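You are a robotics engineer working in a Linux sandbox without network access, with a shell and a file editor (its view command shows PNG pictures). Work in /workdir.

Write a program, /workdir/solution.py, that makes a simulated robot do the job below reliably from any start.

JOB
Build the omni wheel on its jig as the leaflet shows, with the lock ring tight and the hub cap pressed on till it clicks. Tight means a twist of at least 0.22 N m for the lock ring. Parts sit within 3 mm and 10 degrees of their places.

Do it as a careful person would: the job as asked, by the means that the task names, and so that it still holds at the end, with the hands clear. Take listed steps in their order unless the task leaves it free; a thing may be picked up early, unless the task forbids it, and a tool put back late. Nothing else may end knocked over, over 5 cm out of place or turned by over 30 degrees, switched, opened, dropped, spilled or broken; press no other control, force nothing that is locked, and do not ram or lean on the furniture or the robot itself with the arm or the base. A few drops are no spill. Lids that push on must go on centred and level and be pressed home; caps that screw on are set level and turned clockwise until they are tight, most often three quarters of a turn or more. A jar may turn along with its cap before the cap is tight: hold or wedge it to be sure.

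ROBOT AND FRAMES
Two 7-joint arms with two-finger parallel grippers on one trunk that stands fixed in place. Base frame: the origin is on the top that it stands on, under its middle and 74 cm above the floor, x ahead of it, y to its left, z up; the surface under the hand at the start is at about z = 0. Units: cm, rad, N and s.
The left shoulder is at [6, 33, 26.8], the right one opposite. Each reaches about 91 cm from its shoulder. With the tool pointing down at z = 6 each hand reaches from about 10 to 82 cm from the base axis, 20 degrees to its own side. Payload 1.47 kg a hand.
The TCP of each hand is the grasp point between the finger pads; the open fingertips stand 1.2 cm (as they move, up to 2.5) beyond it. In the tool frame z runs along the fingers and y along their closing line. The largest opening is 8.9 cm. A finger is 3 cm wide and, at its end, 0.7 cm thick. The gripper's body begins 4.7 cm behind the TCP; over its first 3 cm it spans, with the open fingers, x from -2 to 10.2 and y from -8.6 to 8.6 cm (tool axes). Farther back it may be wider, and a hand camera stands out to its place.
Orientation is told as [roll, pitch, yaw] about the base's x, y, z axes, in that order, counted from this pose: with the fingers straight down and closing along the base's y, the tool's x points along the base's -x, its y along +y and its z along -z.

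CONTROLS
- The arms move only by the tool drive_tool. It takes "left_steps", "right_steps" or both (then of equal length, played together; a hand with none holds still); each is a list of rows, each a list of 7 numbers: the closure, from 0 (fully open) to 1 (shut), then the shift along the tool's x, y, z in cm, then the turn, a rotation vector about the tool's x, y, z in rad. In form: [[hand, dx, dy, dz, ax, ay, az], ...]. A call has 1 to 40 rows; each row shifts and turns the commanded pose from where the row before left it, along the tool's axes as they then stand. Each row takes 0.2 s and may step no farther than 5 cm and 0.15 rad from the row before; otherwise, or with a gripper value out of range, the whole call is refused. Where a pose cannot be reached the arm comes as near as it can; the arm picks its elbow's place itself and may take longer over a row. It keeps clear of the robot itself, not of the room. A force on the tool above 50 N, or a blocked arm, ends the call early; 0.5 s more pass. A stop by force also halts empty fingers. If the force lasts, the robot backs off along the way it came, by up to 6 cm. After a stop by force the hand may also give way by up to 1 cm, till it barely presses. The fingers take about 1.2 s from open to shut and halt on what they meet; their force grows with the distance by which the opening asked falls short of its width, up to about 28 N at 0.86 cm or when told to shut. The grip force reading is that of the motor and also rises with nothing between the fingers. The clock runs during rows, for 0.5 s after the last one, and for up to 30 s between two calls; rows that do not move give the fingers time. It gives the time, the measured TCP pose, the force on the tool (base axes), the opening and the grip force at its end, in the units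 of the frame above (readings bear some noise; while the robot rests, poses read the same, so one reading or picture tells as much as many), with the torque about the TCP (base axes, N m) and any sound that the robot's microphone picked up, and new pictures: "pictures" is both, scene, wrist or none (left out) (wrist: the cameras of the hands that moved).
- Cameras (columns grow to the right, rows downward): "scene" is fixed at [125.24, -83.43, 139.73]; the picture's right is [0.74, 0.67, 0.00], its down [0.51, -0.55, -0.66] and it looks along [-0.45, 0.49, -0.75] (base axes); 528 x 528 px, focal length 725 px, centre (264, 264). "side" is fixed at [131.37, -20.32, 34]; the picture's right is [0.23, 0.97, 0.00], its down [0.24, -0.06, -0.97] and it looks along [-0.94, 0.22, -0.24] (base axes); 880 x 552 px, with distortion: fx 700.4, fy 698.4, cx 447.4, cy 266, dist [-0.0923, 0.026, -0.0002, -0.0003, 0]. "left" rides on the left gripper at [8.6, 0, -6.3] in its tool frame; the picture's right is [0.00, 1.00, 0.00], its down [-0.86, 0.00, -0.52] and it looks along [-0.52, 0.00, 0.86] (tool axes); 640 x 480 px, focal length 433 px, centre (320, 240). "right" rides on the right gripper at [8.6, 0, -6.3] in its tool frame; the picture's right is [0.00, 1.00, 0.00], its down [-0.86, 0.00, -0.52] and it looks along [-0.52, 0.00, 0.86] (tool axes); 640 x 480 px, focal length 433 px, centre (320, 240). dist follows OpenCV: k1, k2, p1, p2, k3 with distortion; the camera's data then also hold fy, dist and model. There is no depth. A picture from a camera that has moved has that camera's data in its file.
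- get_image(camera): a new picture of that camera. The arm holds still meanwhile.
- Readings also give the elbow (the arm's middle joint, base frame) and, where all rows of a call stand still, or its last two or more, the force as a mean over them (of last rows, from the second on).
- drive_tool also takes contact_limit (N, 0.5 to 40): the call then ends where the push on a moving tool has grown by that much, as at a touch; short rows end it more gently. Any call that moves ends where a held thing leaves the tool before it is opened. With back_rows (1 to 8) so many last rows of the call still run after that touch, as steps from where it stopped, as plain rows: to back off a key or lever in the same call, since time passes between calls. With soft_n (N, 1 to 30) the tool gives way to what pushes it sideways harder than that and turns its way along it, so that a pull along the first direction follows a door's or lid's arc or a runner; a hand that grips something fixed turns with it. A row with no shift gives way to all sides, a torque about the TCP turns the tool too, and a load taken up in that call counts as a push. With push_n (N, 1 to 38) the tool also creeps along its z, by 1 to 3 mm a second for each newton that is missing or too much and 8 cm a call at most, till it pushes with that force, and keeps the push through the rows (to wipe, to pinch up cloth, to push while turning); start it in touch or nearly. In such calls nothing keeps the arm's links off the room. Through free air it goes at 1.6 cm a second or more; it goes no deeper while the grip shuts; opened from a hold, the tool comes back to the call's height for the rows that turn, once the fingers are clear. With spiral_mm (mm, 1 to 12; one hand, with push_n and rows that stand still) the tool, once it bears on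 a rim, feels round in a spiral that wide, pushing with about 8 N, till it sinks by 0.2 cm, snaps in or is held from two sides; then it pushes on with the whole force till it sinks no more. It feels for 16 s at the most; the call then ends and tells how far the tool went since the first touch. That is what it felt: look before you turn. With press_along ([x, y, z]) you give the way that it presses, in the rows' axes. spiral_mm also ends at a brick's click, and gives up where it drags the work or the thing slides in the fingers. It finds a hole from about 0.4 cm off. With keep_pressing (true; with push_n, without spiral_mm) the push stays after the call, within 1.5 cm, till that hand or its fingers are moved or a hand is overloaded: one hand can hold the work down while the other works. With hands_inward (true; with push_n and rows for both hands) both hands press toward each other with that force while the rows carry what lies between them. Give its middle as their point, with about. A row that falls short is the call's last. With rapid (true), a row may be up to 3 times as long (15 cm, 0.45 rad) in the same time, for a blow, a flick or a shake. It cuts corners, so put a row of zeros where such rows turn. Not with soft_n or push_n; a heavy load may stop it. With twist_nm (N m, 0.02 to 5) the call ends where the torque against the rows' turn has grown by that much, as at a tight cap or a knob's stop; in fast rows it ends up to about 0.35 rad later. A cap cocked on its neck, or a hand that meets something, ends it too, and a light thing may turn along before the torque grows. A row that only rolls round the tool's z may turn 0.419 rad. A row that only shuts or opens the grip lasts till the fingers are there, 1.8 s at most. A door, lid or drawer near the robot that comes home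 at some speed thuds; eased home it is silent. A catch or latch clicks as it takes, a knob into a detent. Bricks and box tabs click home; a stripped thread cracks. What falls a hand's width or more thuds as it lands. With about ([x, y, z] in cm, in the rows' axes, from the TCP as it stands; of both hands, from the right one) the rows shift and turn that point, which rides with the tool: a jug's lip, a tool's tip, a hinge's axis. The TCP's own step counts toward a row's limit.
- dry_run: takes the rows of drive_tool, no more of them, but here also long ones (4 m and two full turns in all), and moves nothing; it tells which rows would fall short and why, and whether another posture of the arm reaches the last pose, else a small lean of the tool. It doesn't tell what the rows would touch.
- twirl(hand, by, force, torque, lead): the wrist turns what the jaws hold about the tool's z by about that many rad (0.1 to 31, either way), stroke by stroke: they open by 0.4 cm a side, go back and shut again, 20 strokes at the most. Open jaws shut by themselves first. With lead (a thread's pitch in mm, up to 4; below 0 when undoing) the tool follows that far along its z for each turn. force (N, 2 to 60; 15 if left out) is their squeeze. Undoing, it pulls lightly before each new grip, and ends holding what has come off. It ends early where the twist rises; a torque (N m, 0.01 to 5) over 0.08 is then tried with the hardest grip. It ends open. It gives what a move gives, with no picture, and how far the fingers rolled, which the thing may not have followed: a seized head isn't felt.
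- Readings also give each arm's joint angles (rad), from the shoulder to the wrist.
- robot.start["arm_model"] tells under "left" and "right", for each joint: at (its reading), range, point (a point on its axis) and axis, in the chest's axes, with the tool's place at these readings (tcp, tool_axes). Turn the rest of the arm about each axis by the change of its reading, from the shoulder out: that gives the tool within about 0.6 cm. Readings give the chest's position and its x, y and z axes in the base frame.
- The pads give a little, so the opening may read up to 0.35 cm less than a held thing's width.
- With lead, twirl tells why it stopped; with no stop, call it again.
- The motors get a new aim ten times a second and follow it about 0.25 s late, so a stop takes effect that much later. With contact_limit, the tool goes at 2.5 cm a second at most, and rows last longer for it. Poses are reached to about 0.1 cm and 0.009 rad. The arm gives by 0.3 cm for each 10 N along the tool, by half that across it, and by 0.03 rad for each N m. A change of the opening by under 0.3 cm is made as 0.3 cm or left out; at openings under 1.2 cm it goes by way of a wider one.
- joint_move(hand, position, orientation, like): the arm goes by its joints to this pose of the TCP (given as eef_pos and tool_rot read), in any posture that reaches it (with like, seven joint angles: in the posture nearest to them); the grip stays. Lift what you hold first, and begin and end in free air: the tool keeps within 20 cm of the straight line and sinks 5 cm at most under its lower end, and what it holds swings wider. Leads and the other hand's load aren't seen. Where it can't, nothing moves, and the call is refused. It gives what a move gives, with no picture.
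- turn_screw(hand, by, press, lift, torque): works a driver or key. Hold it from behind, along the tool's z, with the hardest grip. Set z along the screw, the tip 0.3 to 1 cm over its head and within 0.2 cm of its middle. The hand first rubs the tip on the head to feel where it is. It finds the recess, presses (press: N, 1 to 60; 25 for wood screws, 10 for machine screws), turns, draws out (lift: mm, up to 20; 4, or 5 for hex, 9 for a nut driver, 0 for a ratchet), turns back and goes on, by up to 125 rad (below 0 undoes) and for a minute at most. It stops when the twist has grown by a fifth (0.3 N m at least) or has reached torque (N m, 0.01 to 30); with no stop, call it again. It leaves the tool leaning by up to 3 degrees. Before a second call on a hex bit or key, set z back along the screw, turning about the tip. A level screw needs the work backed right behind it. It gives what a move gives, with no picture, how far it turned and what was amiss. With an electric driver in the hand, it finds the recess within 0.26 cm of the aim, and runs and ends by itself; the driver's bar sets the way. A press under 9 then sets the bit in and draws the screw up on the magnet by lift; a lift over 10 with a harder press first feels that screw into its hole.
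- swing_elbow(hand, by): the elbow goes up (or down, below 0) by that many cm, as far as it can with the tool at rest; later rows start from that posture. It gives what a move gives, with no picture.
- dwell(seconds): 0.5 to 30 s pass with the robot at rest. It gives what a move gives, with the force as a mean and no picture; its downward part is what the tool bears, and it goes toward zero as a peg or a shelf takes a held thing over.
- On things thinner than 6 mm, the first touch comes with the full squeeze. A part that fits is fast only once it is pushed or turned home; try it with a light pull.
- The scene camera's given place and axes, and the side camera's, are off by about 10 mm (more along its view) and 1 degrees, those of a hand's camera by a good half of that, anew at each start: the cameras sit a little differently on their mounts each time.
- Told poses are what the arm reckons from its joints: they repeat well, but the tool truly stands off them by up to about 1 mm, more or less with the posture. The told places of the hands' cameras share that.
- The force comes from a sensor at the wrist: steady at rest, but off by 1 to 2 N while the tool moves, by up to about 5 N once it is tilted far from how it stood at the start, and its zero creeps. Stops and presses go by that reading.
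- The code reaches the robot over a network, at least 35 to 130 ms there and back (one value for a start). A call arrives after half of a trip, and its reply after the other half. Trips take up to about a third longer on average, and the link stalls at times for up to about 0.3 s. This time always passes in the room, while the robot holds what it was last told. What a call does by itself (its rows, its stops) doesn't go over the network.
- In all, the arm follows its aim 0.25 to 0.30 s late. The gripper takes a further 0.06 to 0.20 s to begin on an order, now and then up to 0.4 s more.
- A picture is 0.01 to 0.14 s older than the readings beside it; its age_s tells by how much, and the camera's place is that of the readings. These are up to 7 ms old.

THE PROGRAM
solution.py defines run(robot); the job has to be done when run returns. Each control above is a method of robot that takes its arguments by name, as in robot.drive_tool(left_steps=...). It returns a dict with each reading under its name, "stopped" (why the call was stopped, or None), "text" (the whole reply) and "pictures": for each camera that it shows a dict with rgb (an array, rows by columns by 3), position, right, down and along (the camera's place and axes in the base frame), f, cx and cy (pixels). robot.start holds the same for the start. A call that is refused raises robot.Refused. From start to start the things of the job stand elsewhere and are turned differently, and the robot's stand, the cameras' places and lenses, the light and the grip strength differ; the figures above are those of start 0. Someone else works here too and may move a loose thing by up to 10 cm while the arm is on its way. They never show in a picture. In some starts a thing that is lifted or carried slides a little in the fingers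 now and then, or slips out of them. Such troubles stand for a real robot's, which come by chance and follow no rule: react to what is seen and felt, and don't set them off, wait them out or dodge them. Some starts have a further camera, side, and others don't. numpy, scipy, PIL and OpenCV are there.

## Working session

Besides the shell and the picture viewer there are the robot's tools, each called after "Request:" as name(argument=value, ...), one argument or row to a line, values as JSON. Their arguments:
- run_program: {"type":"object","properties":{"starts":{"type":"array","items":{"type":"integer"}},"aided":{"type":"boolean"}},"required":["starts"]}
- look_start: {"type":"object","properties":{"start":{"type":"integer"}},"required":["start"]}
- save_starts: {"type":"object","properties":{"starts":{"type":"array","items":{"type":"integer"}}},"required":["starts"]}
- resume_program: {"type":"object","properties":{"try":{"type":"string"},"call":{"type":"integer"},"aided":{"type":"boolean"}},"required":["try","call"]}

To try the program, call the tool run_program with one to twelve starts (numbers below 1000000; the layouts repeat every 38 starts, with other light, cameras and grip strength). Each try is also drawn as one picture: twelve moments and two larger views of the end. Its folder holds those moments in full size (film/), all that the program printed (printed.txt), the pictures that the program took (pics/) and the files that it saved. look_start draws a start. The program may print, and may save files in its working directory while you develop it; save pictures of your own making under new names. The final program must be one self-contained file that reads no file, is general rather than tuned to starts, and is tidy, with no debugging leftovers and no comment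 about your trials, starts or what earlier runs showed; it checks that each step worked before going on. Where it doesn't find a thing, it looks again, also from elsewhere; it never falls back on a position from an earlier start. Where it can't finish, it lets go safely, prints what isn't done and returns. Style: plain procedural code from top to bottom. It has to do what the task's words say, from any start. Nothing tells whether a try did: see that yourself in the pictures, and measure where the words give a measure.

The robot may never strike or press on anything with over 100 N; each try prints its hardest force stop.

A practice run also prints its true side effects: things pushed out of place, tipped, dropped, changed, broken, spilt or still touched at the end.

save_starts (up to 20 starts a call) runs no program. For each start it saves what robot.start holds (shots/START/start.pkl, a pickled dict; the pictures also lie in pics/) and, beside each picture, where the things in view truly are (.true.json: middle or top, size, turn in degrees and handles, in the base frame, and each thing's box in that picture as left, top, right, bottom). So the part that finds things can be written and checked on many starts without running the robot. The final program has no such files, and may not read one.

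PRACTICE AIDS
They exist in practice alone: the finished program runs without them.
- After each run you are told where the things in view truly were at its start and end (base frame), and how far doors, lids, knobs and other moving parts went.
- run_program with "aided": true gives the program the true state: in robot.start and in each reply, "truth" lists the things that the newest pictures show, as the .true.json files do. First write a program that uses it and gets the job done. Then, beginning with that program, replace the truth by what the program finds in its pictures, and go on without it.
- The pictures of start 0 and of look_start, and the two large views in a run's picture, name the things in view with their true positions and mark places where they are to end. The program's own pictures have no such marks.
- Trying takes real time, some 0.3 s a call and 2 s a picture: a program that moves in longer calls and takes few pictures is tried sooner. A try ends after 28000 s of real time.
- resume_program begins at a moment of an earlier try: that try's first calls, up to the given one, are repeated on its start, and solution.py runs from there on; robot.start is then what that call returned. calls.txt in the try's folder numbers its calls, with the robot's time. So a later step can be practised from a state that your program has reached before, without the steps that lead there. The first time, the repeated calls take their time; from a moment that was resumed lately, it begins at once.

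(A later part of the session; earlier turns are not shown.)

Request:
run_program(
  starts=[1904,1914,1915,1919,1921,1922,1918,1920,1905,1902,1923,1924],
  aided=true,
)

```text
start 1904: the program ran to its end; ended at 857 s after 526 calls; force stops 0; side effects: none; picture: runs/047_start1904/film.png
truly, at the start (base frame, cm): wheel hub middle [40.8, -27.7, 2.8], turned -114.0 degrees; grooved plate middle [17.9, -14.1, 0.5], turned -102.0 degrees; cover plate middle [36.4, -6.1, 0.7], turned -96.0 degrees; roller middle [27.6, -50.5, 2.4], turned 164.0 degrees; roller middle [25.3, -58.1, 2.4], turned -16.0 degrees; roller middle [32.4, -51.9, 2.4], turned 164.0 degrees; roller middle [30.1, -59.5, 2.4], turned -16.0 degrees; roller middle [37.2, -53.3, 2.4], turned 164.0 degrees; roller middle [35.0, -61.0, 2.4], turned 164.0 degrees; lock ring middle [26.3, -39.8, 0.6], turned 118.0 degrees; hub cap middle [17.7, -40.4, 0.8], turned 94.0 degrees; roller board middle [31.3, -55.7, 0.7], turned -106.0 degrees; wheel leaflet middle [56.8, -35.1, 13.3], turned -91.0 degrees
truly, at the end (base frame, cm): wheel hub middle [31.5, -25.0, 5.3], turned -95.0 degrees; grooved plate middle [31.5, -25.0, 4.1], turned -94.0 degrees; cover plate middle [31.5, -25.0, 5.3], turned -95.0 degrees; roller middle [31.9, -19.8, 4.3], turned 86.0 degrees; roller middle [31.1, -30.3, 4.3], turned 86.0 degrees; roller middle [26.8, -27.3, 4.3], turned 26.0 degrees; roller middle [36.3, -22.8, 4.3], turned -154.0 degrees; roller middle [35.9, -28.0, 4.3], turned -34.0 degrees; roller middle [27.3, -22.1, 4.3], turned 146.0 degrees; lock ring middle [31.5, -25.0, 6.5], turned 88.0 degrees; hub cap middle [31.5, -25.0, 8.2], turned 79.0 degrees; wheel leaflet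 middle [56.8, -35.1, 13.3], turned -91.0 degrees; roller board middle [31.2, -55.7, 0.7], turned -107.0 degrees
[455] hub cap: it has been moved
[525] The wheel is built.

start 1914: the program ran to its end; ended at 761 s after 472 calls; force stops 0; side effects: none; picture: runs/047_start1914/film.png
truly, at the start (base frame, cm): wheel hub middle [6.9, -14.0, 2.8], turned 120.0 degrees; grooved plate middle [16.5, -2.5, 0.5], turned 97.0 degrees; cover plate middle [34.6, -2.2, 0.7], turned 153.0 degrees; roller middle [10.5, -54.1, 2.4], turned -146.0 degrees; roller middle [14.9, -60.8, 2.4], turned 34.0 degrees; roller middle [14.7, -51.3, 2.4], turned -146.0 degrees; roller middle [19.1, -58.0, 2.4], turned 34.0 degrees; roller middle [18.8, -48.5, 2.4], turned -146.0 degrees; roller middle [23.3, -55.1, 2.4], turned -146.0 degrees; lock ring middle [42.9, -20.3, 0.6], turned 80.0 degrees; hub cap middle [42.7, -43.1, 0.8], turned -116.0 degrees; wheel leaflet middle [61.6, -28.3, 13.3], turned -91.0 degrees; roller board middle [16.9, -54.6, 0.7], turned -56.0 degrees
truly, at the end (base frame, cm): wheel hub middle [31.5, -25.0, 5.3], turned 145.0 degrees; grooved plate middle [31.5, -25.0, 4.1], turned 83.0 degrees; cover plate middle [31.5, -25.0, 5.3], turned 143.0 degrees; roller middle [32.1, -19.9, 4.3], turned 84.0 degrees; roller middle [27.4, -21.9, 4.3], turned 143.0 degrees; roller middle [26.7, -27.1, 4.3], turned 24.0 degrees; roller middle [30.9, -30.1, 4.3], turned -97.0 degrees; roller middle [35.7, -28.1, 4.3], turned 143.0 degrees; roller middle [36.2, -23.0, 4.3], turned 24.0 degrees; lock ring middle [31.5, -25.0, 6.5], turned 50.0 degrees; hub cap middle [31.5, -25.0, 8.2], turned -87.0 degrees; wheel leaflet middle [61.6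, -28.3, 13.3], turned -91.0 degrees; roller board middle [16.8, -54.7, 0.7], turned -56.0 degrees
[39] hub: no hand reaches it
[472] The wheel is built.

start 1915: the program ran to its end; ended at 786 s after 491 calls; force stops 0; side effects: none; picture: runs/047_start1915/film.png
truly, at the start (base frame, cm): wheel hub middle [21.0, -24.7, 2.8], turned 103.0 degrees; grooved plate middle [33.0, 7.3, 0.5], turned 29.0 degrees; cover plate middle [18.0, -11.8, 0.7], turned 101.0 degrees; roller middle [25.8, -40.9, 2.4], turned -173.0 degrees; roller middle [26.6, -48.9, 2.4], turned 7.0 degrees; roller middle [30.7, -40.3, 2.4], turned -173.0 degrees; roller middle [31.6, -48.3, 2.4], turned 7.0 degrees; roller middle [35.7, -39.8, 2.4], turned -173.0 degrees; roller middle [36.6, -47.7, 2.4], turned -173.0 degrees; lock ring middle [21.7, -58.3, 0.6], turned 99.0 degrees; hub cap middle [30.3, -60.7, 0.8], turned 16.0 degrees; wheel leaflet middle [54.1, -37.5, 13.3], turned -95.0 degrees
truly, at the end (base frame, cm): wheel hub middle [31.5, -25.0, 5.3], turned 147.0 degrees; grooved plate middle [31.5, -25.0, 4.2], turned -33.0 degrees; cover plate middle [31.5, -25.0, 5.3], turned 87.0 degrees; roller middle [26.9, -27.4, 4.3], turned -155.0 degrees; roller middle [31.8, -19.8, 4.3], turned -94.0 degrees; roller middle [27.2, -22.2, 4.3], turned 146.0 degrees; roller middle [35.9, -27.9, 4.3], turned 147.0 degrees; roller middle [31.2, -30.2, 4.3], turned -93.0 degrees; roller middle [36.1, -22.8, 4.3], turned 27.0 degrees; lock ring middle [31.5, -25.0, 6.5], turned 157.0 degrees; hub cap middle [31.5, -25.0, 8.2], turned 77.0 degrees; wheel leaflet middle [54.1, -37.5, 13.3], turned -95.0 degrees; roller board middle [31.1, -44.3, 0.7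], turned -83.0 degrees
[93] grooved plate: it is not where it seemed to be
[491] The wheel is built.

start 1919: the program ran to its end; ended at 876 s after 553 calls; force stops 0; side effects: none; picture: runs/047_start1919/film.png
truly, at the start (base frame, cm): wheel hub middle [16.8, -4.5, 2.8], turned 77.0 degrees; grooved plate middle [24.1, 16.8, 0.5], turned -89.0 degrees; cover plate middle [33.3, -1.8, 0.7], turned -34.0 degrees; roller middle [22.4, -37.6, 2.4], turned 143.0 degrees; roller middle [17.5, -44.0, 2.4], turned -37.0 degrees; roller middle [26.4, -40.7, 2.4], turned 143.0 degrees; roller middle [21.5, -47.0, 2.4], turned -37.0 degrees; roller middle [30.3, -43.7, 2.4], turned 143.0 degrees; roller middle [25.5, -50.1, 2.4], turned 143.0 degrees; lock ring middle [6.1, -22.9, 0.6], turned 100.0 degrees; hub cap middle [40.4, -23.4, 0.8], turned -23.0 degrees; wheel leaflet middle [56.2, -33.6, 13.3], turned -87.0 degrees
truly, at the end (base frame, cm): wheel hub middle [26.5, -20.0, 5.3], turned 86.0 degrees; grooved plate middle [26.5, -20.0, 4.2], turned -95.0 degrees; cover plate middle [26.5, -20.0, 5.3], turned -35.0 degrees; roller middle [21.8, -22.2, 4.3], turned 24.0 degrees; roller middle [26.1, -25.1, 4.3], turned -95.0 degrees; roller middle [27.0, -14.8, 4.3], turned -95.0 degrees; roller middle [30.8, -23.0, 4.3], turned 145.0 degrees; roller middle [22.2, -17.0, 4.3], turned -35.0 degrees; roller middle [31.2, -17.7, 4.3], turned 26.0 degrees; lock ring middle [26.5, -20.0, 6.5], turned 94.0 degrees; hub cap middle [26.5, -20.0, 8.2], turned -37.0 degrees; roller board middle [23.8, -43.8, 0.7], turned -127.0 degrees; wheel leaflet middle [56.2, -33.6, 13.3], turned -87.0 degrees
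[322] roller: it has been moved
[553] The wheel is built.

start 1921: the program ran to its end; ended at 791 s after 493 calls; force stops 0; side effects: none; picture: runs/047_start1921/film.png
truly, at the start (base frame, cm): wheel hub middle [37.1, -18.2, 2.8], turned 17.0 degrees; grooved plate middle [25.5, 18.1, 0.5], turned -163.0 degrees; cover plate middle [44.5, 7.0, 0.7], turned 98.0 degrees; roller middle [29.2, -41.6, 2.4], turned 161.0 degrees; roller middle [26.5, -49.2, 2.4], turned -19.0 degrees; roller middle [33.9, -43.3, 2.4], turned 161.0 degrees; roller middle [31.3, -50.8, 2.4], turned -19.0 degrees; roller middle [38.7, -44.9, 2.4], turned 161.0 degrees; roller middle [36.1, -52.5, 2.4], turned 161.0 degrees; lock ring middle [11.0, -17.4, 0.6], turned -161.0 degrees; hub cap middle [34.6, -31.5, 0.8], turned 44.0 degrees; roller board middle [32.6, -47.0, 0.7], turned -109.0 degrees; wheel leaflet middle [57.0, -24.9, 13.3], turned -91.0 degrees
truly, at the end (base frame, cm): wheel hub middle [26.5, -20.0, 5.3], turned 25.0 degrees; grooved plate middle [26.5, -20.0, 4.2], turned 146.0 degrees; cover plate middle [26.5, -20.0, 5.3], turned 86.0 degrees; roller middle [30.8, -22.9, 4.3], turned 146.0 degrees; roller middle [31.1, -17.7, 4.3], turned 26.0 degrees; roller middle [21.8, -22.3, 4.3], turned -154.0 degrees; roller middle [26.9, -14.8, 4.3], turned -94.0 degrees; roller middle [22.2, -17.1, 4.3], turned 146.0 degrees; roller middle [26.1, -25.2, 4.3], turned 86.0 degrees; lock ring middle [26.5, -20.0, 6.5], turned -170.0 degrees; hub cap middle [26.5, -20.0, 8.2], turned 44.0 degrees; wheel leaflet middle [57.0, -24.9, 13.3], turned -91.0 degrees; roller board middle [32.5, -47.0, 0.7], turned -109.0 degrees
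[493] The wheel is built.

start 1922: the program ran to its end; ended at 777 s after 483 calls; force stops 0; side effects: none; picture: runs/047_start1922/film.png
truly, at the start (base frame, cm): wheel hub middle [15.7, -22.5, 2.8], turned 40.0 degrees; grooved plate middle [22.4, 3.0, 0.5], turned -41.0 degrees; cover plate middle [27.3, 24.9, 0.7], turned 105.0 degrees; roller middle [24.6, -35.2, 2.4], turned 173.0 degrees; roller middle [23.6, -43.1, 2.4], turned -7.0 degrees; roller middle [29.6, -35.8, 2.4], turned 173.0 degrees; roller middle [28.6, -43.7, 2.4], turned -7.0 degrees; roller middle [34.6, -36.4, 2.4], turned 173.0 degrees; roller middle [33.6, -44.3, 2.4], turned 173.0 degrees; lock ring middle [46.9, -42.5, 0.6], turned -171.0 degrees; hub cap middle [31.4, -26.1, 0.8], turned 34.0 degrees; wheel leaflet middle [53.5, -13.4, 13.3], turned -97.0 degrees; roller board middle [29.1, -39.8, 0.7], turned -97.0 degrees
truly, at the end (base frame, cm): wheel hub middle [31.5, -15.0, 5.3], turned -34.0 degrees; grooved plate middle [31.5, -15.0, 4.2], turned -35.0 degrees; cover plate middle [31.5, -15.0, 5.3], turned 85.0 degrees; roller middle [35.8, -18.0, 4.3], turned -35.0 degrees; roller middle [27.3, -12.1, 4.3], turned 145.0 degrees; roller middle [26.8, -17.2, 4.3], turned -155.0 degrees; roller middle [32.0, -9.8, 4.3], turned -95.0 degrees; roller middle [31.1, -20.2, 4.3], turned -95.0 degrees; roller middle [36.2, -12.8, 4.3], turned 25.0 degrees; lock ring middle [31.5, -15.0, 6.5], turned -146.0 degrees; hub cap middle [31.5, -15.0, 8.2], turned 52.0 degrees; wheel leaflet middle [53.5, -13.4, 13.3], turned -97.0 degrees; roller board middle [29.1, -39.8, 0.7], turned -97.0 degrees
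[483] The wheel is built.

start 1918: the program ran to its end; ended at 871 s after 536 calls; force stops 0; side effects: none; picture: runs/047_start1918/film.png
truly, at the start (base frame, cm): wheel hub middle [29.8, -31.7, 2.8], turned -124.0 degrees; grooved plate middle [27.4, 24.7, 0.5], turned 166.0 degrees; cover plate middle [52.5, 17.4, 0.7], turned -166.0 degrees; roller middle [29.6, -42.9, 2.4], turned 170.0 degrees; roller middle [28.1, -50.7, 2.4], turned -10.0 degrees; roller middle [34.5, -43.7, 2.4], turned 170.0 degrees; roller middle [33.0, -51.6, 2.4], turned -10.0 degrees; roller middle [39.4, -44.6, 2.4], turned 170.0 degrees; roller middle [38.1, -52.5, 2.4], turned 170.0 degrees; lock ring middle [11.8, -20.2, 0.6], turned -77.0 degrees; hub cap middle [38.5, -31.8, 0.8], turned 37.0 degrees; wheel leaflet middle [58.3, -17.1, 13.3], turned -102.0 degrees; roller board middle [33.8, -47.7, 0.7], turned -100.0 degrees
truly, at the end (base frame, cm): wheel hub middle [36.5, -15.0, 5.3], turned -94.0 degrees; grooved plate middle [36.5, -15.0, 4.2], turned 146.0 degrees; cover plate middle [36.5, -15.0, 5.3], turned -155.0 degrees; roller middle [41.2, -12.8, 4.3], turned -155.0 degrees; roller middle [36.2, -20.2, 4.3], turned -95.0 degrees; roller middle [32.2, -12.1, 4.3], turned -35.0 degrees; roller middle [31.8, -17.3, 4.3], turned 26.0 degrees; roller middle [40.8, -18.0, 4.3], turned 146.0 degrees; roller middle [37.0, -9.9, 4.3], turned 86.0 degrees; lock ring middle [36.5, -15.0, 6.5], turned -66.0 degrees; hub cap middle [36.5, -15.0, 8.2], turned 36.0 degrees; wheel leaflet middle [58.3, -17.1, 13.3], turned -102.0 degrees; roller board middle [33.7, -47.6, 0.7], turned -100.0 degrees
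[74] grooved plate: no hand reaches it
[340] cover plate: it has been moved
[399] lock ring: it slipped out of the fingers
[536] The wheel is built.

start 1920: the program ran to its end; ended at 909 s after 527 calls; force stops 0; side effects: none; picture: runs/047_start1920/film.png
truly, at the start (base frame, cm): wheel hub middle [30.7, 20.9, 2.8], turned 127.0 degrees; grooved plate middle [-9.8, 19.0, 0.5], turned 12.0 degrees; cover plate middle [12.6, 14.3, 0.7], turned -107.0 degrees; roller middle [32.5, -24.6, 2.4], turned -107.0 degrees; roller middle [40.1, -27.0, 2.4], turned 73.0 degrees; roller middle [34.0, -19.8, 2.4], turned -107.0 degrees; roller middle [41.6, -22.3, 2.4], turned 73.0 degrees; roller middle [35.5, -15.0, 2.4], turned -107.0 degrees; roller middle [43.1, -17.4, 2.4], turned -107.0 degrees; lock ring middle [18.1, -8.9, 0.6], turned 66.0 degrees; hub cap middle [16.4, 0.3, 0.8], turned 39.0 degrees; roller board middle [37.8, -21.0, 0.7], turned -17.0 degrees; wheel leaflet middle [51.9, 21.6, 13.3], turned -45.0 degrees
truly, at the end (base frame, cm): wheel hub middle [29.3, 1.1, 5.3], turned 71.0 degrees; grooved plate middle [29.4, 1.0, 4.1], turned 130.0 degrees; cover plate middle [29.4, 1.0, 5.3], turned -170.0 degrees; roller middle [27.6, -3.8, 4.3], turned -110.0 degrees; roller middle [34.5, 1.9, 4.3], turned 11.0 degrees; roller middle [24.3, 0.2, 4.3], turned -170.0 degrees; roller middle [31.2, 5.9, 4.3], turned -110.0 degrees; roller middle [32.7, -3.1, 4.3], turned 130.0 degrees; roller middle [26.0, 5.0, 4.3], turned -50.0 degrees; lock ring middle [29.3, 1.1, 6.5], turned 7.0 degrees; hub cap middle [29.3, 1.1, 8.2], turned -23.0 degrees; roller board middle [37.7, -21.3, 0.7], turned -17.0 degrees; wheel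 leaflet middle [51.9, 21.6, 13.3], turned -45.0 degrees
[47] hub: no hand reaches it
[47] hub: no hand reaches it
[47] hub: no hand reaches it
[94] grooved plate: joint_move was refused: it found no way there; nothing moved
[105] grooved plate: no free way for the right arm
[525] The wheel is built.

start 1905: the program ran to its end; ended at 956 s after 607 calls; force stops 0; side effects: none; picture: runs/047_start1905/film.png
truly, at the start (base frame, cm): wheel hub middle [41.2, -18.2, 2.8], turned 141.0 degrees; grooved plate middle [70.7, 11.4, 0.5], turned 45.0 degrees; cover plate middle [78.4, -14.2, 0.7], turned -116.0 degrees; roller middle [33.9, -0.1, 2.4], turned 64.0 degrees; roller middle [26.8, 3.4, 2.4], turned -116.0 degrees; roller middle [31.8, -4.6, 2.4], turned 64.0 degrees; roller middle [24.6, -1.1, 2.4], turned -116.0 degrees; roller middle [29.6, -9.1, 2.4], turned 64.0 degrees; roller middle [22.4, -5.7, 2.4], turned 64.0 degrees; lock ring middle [25.1, -18.1, 0.6], turned -146.0 degrees; hub cap middle [54.0, 9.2, 0.8], turned 125.0 degrees; wheel leaflet middle [42.4, -33.9, 13.3], turned -180.0 degrees; roller board middle [28.2, -2.9, 0.7], turned 154.0 degrees
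truly, at the end (base frame, cm): wheel hub middle [50.0, -6.5, 5.3], turned 177.0 degrees; grooved plate middle [50.0, -6.5, 4.2], turned -2.0 degrees; cover plate middle [50.0, -6.5, 5.3], turned 58.0 degrees; roller middle [52.7, -2.1, 4.3], turned 58.0 degrees; roller middle [44.8, -6.4, 4.3], turned -2.0 degrees; roller middle [52.4, -11.1, 4.3], turned -62.0 degrees; roller middle [47.2, -11.0, 4.3], turned -122.0 degrees; roller middle [55.2, -6.7, 4.3], turned -1.0 degrees; roller middle [47.5, -2.0, 4.3], turned 118.0 degrees; lock ring middle [50.0, -6.5, 6.5], turned -147.0 degrees; hub cap middle [50.0, -6.5, 8.2], turned 111.0 degrees; roller board middle [28.1, -3.0, 0.7], turned 154.0 degrees; wheel leaflet middle [42.4, -33.9, 13.3], turned -180.0 degrees
[78] grooved plate: it has been moved
[95] grooved plate: it slipped out of the fingers
[163] grooved plate: it slipped out of the fingers
[607] The wheel is built.

start 1902: the program ran to its end; ended at 917 s after 546 calls; force stops 0; side effects: none; picture: runs/047_start1902/film.png
truly, at the start (base frame, cm): wheel hub middle [37.5, -22.6, 2.8], turned -166.0 degrees; grooved plate middle [16.4, 8.9, 0.5], turned 93.0 degrees; cover plate middle [35.3, 16.6, 0.7], turned 51.0 degrees; roller middle [25.3, -40.9, 2.4], turned 169.0 degrees; roller middle [23.7, -48.7, 2.4], turned -11.0 degrees; roller middle [30.2, -41.9, 2.4], turned 169.0 degrees; roller middle [28.6, -49.7, 2.4], turned -11.0 degrees; roller middle [35.1, -42.8, 2.4], turned 169.0 degrees; roller middle [33.6, -50.7, 2.4], turned 169.0 degrees; lock ring middle [10.1, -23.8, 0.6], turned 73.0 degrees; hub cap middle [7.8, -8.4, 0.8], turned -58.0 degrees; wheel leaflet middle [55.6, -22.2, 13.3],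 turned -91.0 degrees; roller board middle [29.4, -45.8, 0.7], turned -101.0 degrees
truly, at the end (base frame, cm): wheel hub middle [26.5, -20.0, 5.3], turned -155.0 degrees; grooved plate middle [26.5, -20.0, 4.2], turned 86.0 degrees; cover plate middle [26.5, -20.0, 5.3], turned 26.0 degrees; roller middle [22.2, -17.1, 4.3], turned 146.0 degrees; roller middle [26.1, -25.1, 4.3], turned -94.0 degrees; roller middle [21.8, -22.3, 4.3], turned 25.0 degrees; roller middle [26.9, -14.8, 4.3], turned -94.0 degrees; roller middle [30.9, -22.9, 4.3], turned 146.0 degrees; roller middle [31.2, -17.7, 4.3], turned 25.0 degrees; lock ring middle [26.5, -20.0, 6.5], turned 99.0 degrees; hub cap middle [26.5, -20.0, 8.2], turned -43.0 degrees; wheel leaflet middle [55.6, -22.2, 13.3], turned -91.0 degrees; roller board middle [29.5, -45.8, 0.7], turned -101.0 degrees
[67] hub: it has been moved
[116] grooved plate: no hand reaches it
[546] The wheel is built.

start 1923: the program ran to its end; ended at 849 s after 519 calls; force stops 0; side effects: none; picture: runs/047_start1923/film.png
truly, at the start (base frame, cm): wheel hub middle [37.7, 9.0, 2.8], turned -7.0 degrees; grooved plate middle [-10.5, 18.9, 0.5], turned -135.0 degrees; cover plate middle [11.3, 15.6, 0.7], turned -141.0 degrees; roller middle [42.5, -18.7, 2.4], turned -145.0 degrees; roller middle [47.0, -25.3, 2.4], turned 35.0 degrees; roller middle [46.6, -15.9, 2.4], turned -145.0 degrees; roller middle [51.1, -22.5, 2.4], turned 35.0 degrees; roller middle [50.6, -13.0, 2.4], turned -145.0 degrees; roller middle [55.2, -19.5, 2.4], turned -145.0 degrees; lock ring middle [32.4, 14.7, 0.6], turned 35.0 degrees; hub cap middle [38.3, -7.4, 0.8], turned 35.0 degrees; roller board middle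 [48.8, -19.2, 0.7], turned -55.0 degrees; wheel leaflet middle [47.9, 23.1, 13.3], turned -47.0 degrees
truly, at the end (base frame, cm): wheel hub middle [25.8, 4.6, 5.3], turned -49.0 degrees; grooved plate middle [25.8, 4.6, 4.2], turned -108.0 degrees; cover plate middle [25.8, 4.6, 5.3], turned -108.0 degrees; roller middle [30.9, 5.6, 4.3], turned 12.0 degrees; roller middle [29.2, 0.7, 4.3], turned -48.0 degrees; roller middle [27.4, 9.5, 4.3], turned 72.0 degrees; roller middle [24.2, -0.4, 4.3], turned 72.0 degrees; roller middle [22.4, 8.4, 4.3], turned 132.0 degrees; roller middle [20.8, 3.5, 4.3], turned -168.0 degrees; lock ring middle [25.8, 4.6, 6.5], turned -93.0 degrees; hub cap middle [25.8, 4.6, 8.2], turned -55.0 degrees; wheel leaflet middle [47.9, 23.1, 13.3], turned -47.0 degrees; roller board middle [48.8, -19.2, 0.7], turned -55.0 degrees
[395] lock ring: it slipped out of the fingers
[519] The wheel is built.

start 1924: the program ran to its end; ended at 879 s after 541 calls; force stops 0; side effects: none; picture: runs/047_start1924/film.png
truly, at the start (base frame, cm): wheel hub middle [32.6, -18.6, 2.8], turned 68.0 degrees; grooved plate middle [7.1, 14.9, 0.5], turned -63.0 degrees; cover plate middle [27.4, 23.7, 0.7], turned -49.0 degrees; roller middle [49.3, -23.9, 2.4], turned -148.0 degrees; roller middle [53.5, -30.7, 2.4], turned 32.0 degrees; roller middle [53.5, -21.3, 2.4], turned -148.0 degrees; roller middle [57.7, -28.1, 2.4], turned 32.0 degrees; roller middle [57.7, -18.6, 2.4], turned -148.0 degrees; roller middle [62.0, -25.3, 2.4], turned -148.0 degrees; lock ring middle [44.2, -10.5, 0.6], turned 15.0 degrees; hub cap middle [38.1, -26.1, 0.8], turned -83.0 degrees; wheel leaflet middle [58.7, 9.4, 13.3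], turned -46.0 degrees; roller board middle [55.6, -24.7, 0.7], turned -58.0 degrees
truly, at the end (base frame, cm): wheel hub middle [32.9, -2.5, 5.3], turned 70.0 degrees; grooved plate middle [32.9, -2.5, 4.1], turned 130.0 degrees; cover plate middle [32.9, -2.5, 5.3], turned -50.0 degrees; roller middle [31.1, -7.3, 4.3], turned -111.0 degrees; roller middle [38.1, -1.6, 4.3], turned 10.0 degrees; roller middle [29.6, 1.5, 4.3], turned -51.0 degrees; roller middle [27.7, -3.3, 4.3], turned 9.0 degrees; roller middle [36.2, -6.5, 4.3], turned -51.0 degrees; roller middle [34.8, 2.4, 4.3], turned 69.0 degrees; lock ring middle [32.9, -2.5, 6.5], turned -26.0 degrees; hub cap middle [32.9, -2.5, 8.2], turned -74.0 degrees; wheel leaflet middle [58.7, 9.4, 13.3], turned -46.0 degrees; roller board middle [55.6, -24.6, 0.7], turned -58.0 degrees
[58] hub: it slipped out of the fingers
[485] hub cap: it slipped out of the fingers
[541] The wheel is built.
```

```bash
cd /workdir; ls; grep -l leant runs/047*/log.txt; grep -n "no hand reaches" runs/047*/log.txt | head -20
```

```text
build.py
c0.npy
c1.npy
cal0.py
dev.py
devrun.py
dimfit.py
e40.py
e41.py
e42.py
e43.py
e44.py
e45.py
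ed.py
fake.py
fallback_024.py
fallback_036.py
fallback_038.py
final.py
hub_037_start133.npy
hub_037_start148.npy
jigs.pkl
kin.py
lint.py
ov.py
pics
res.sh
runs
sheet.py
shots
snap
solution.py
src
src_038
start0
summ.py
t1.py
t10.py
t11.py
t12.py
t13.py
t14.py
t15.py
t16.py
t17.py
t18.py
t19.py
t2.py
t20.py
t21.py
t22.py
t23.py
t24.py
t25.py
t26.py
t27.py
t28.py
t3.py
t4.py
t5.py
t6.py
t7.py
t8.py
t9.py
tidy1.py
wrapl.py
x_drop.py
x_exp.py
x_h.py
x_res.py
x_seen.py
x_slip.py
x_slip2.py
x_under.py
xlib.py
runs/047_start1902/log.txt:53:[116 t=235 r=357] !! grooved plate: no hand reaches it
runs/047_start1914/log.txt:5:[39 t=88 r=218] !! hub: no hand reaches it
runs/047_start1918/log.txt:35:[74 t=138 r=251] !! grooved plate: no hand reaches it
runs/047_start1920/log.txt:5:[47 t=106 r=222] !! hub: no hand reaches it
runs/047_start1920/log.txt:6:[47 t=106 r=236] !! hub: no hand reaches it
runs/047_start1920/log.txt:7:[47 t=106 r=253] !! hub: no hand reaches it
```

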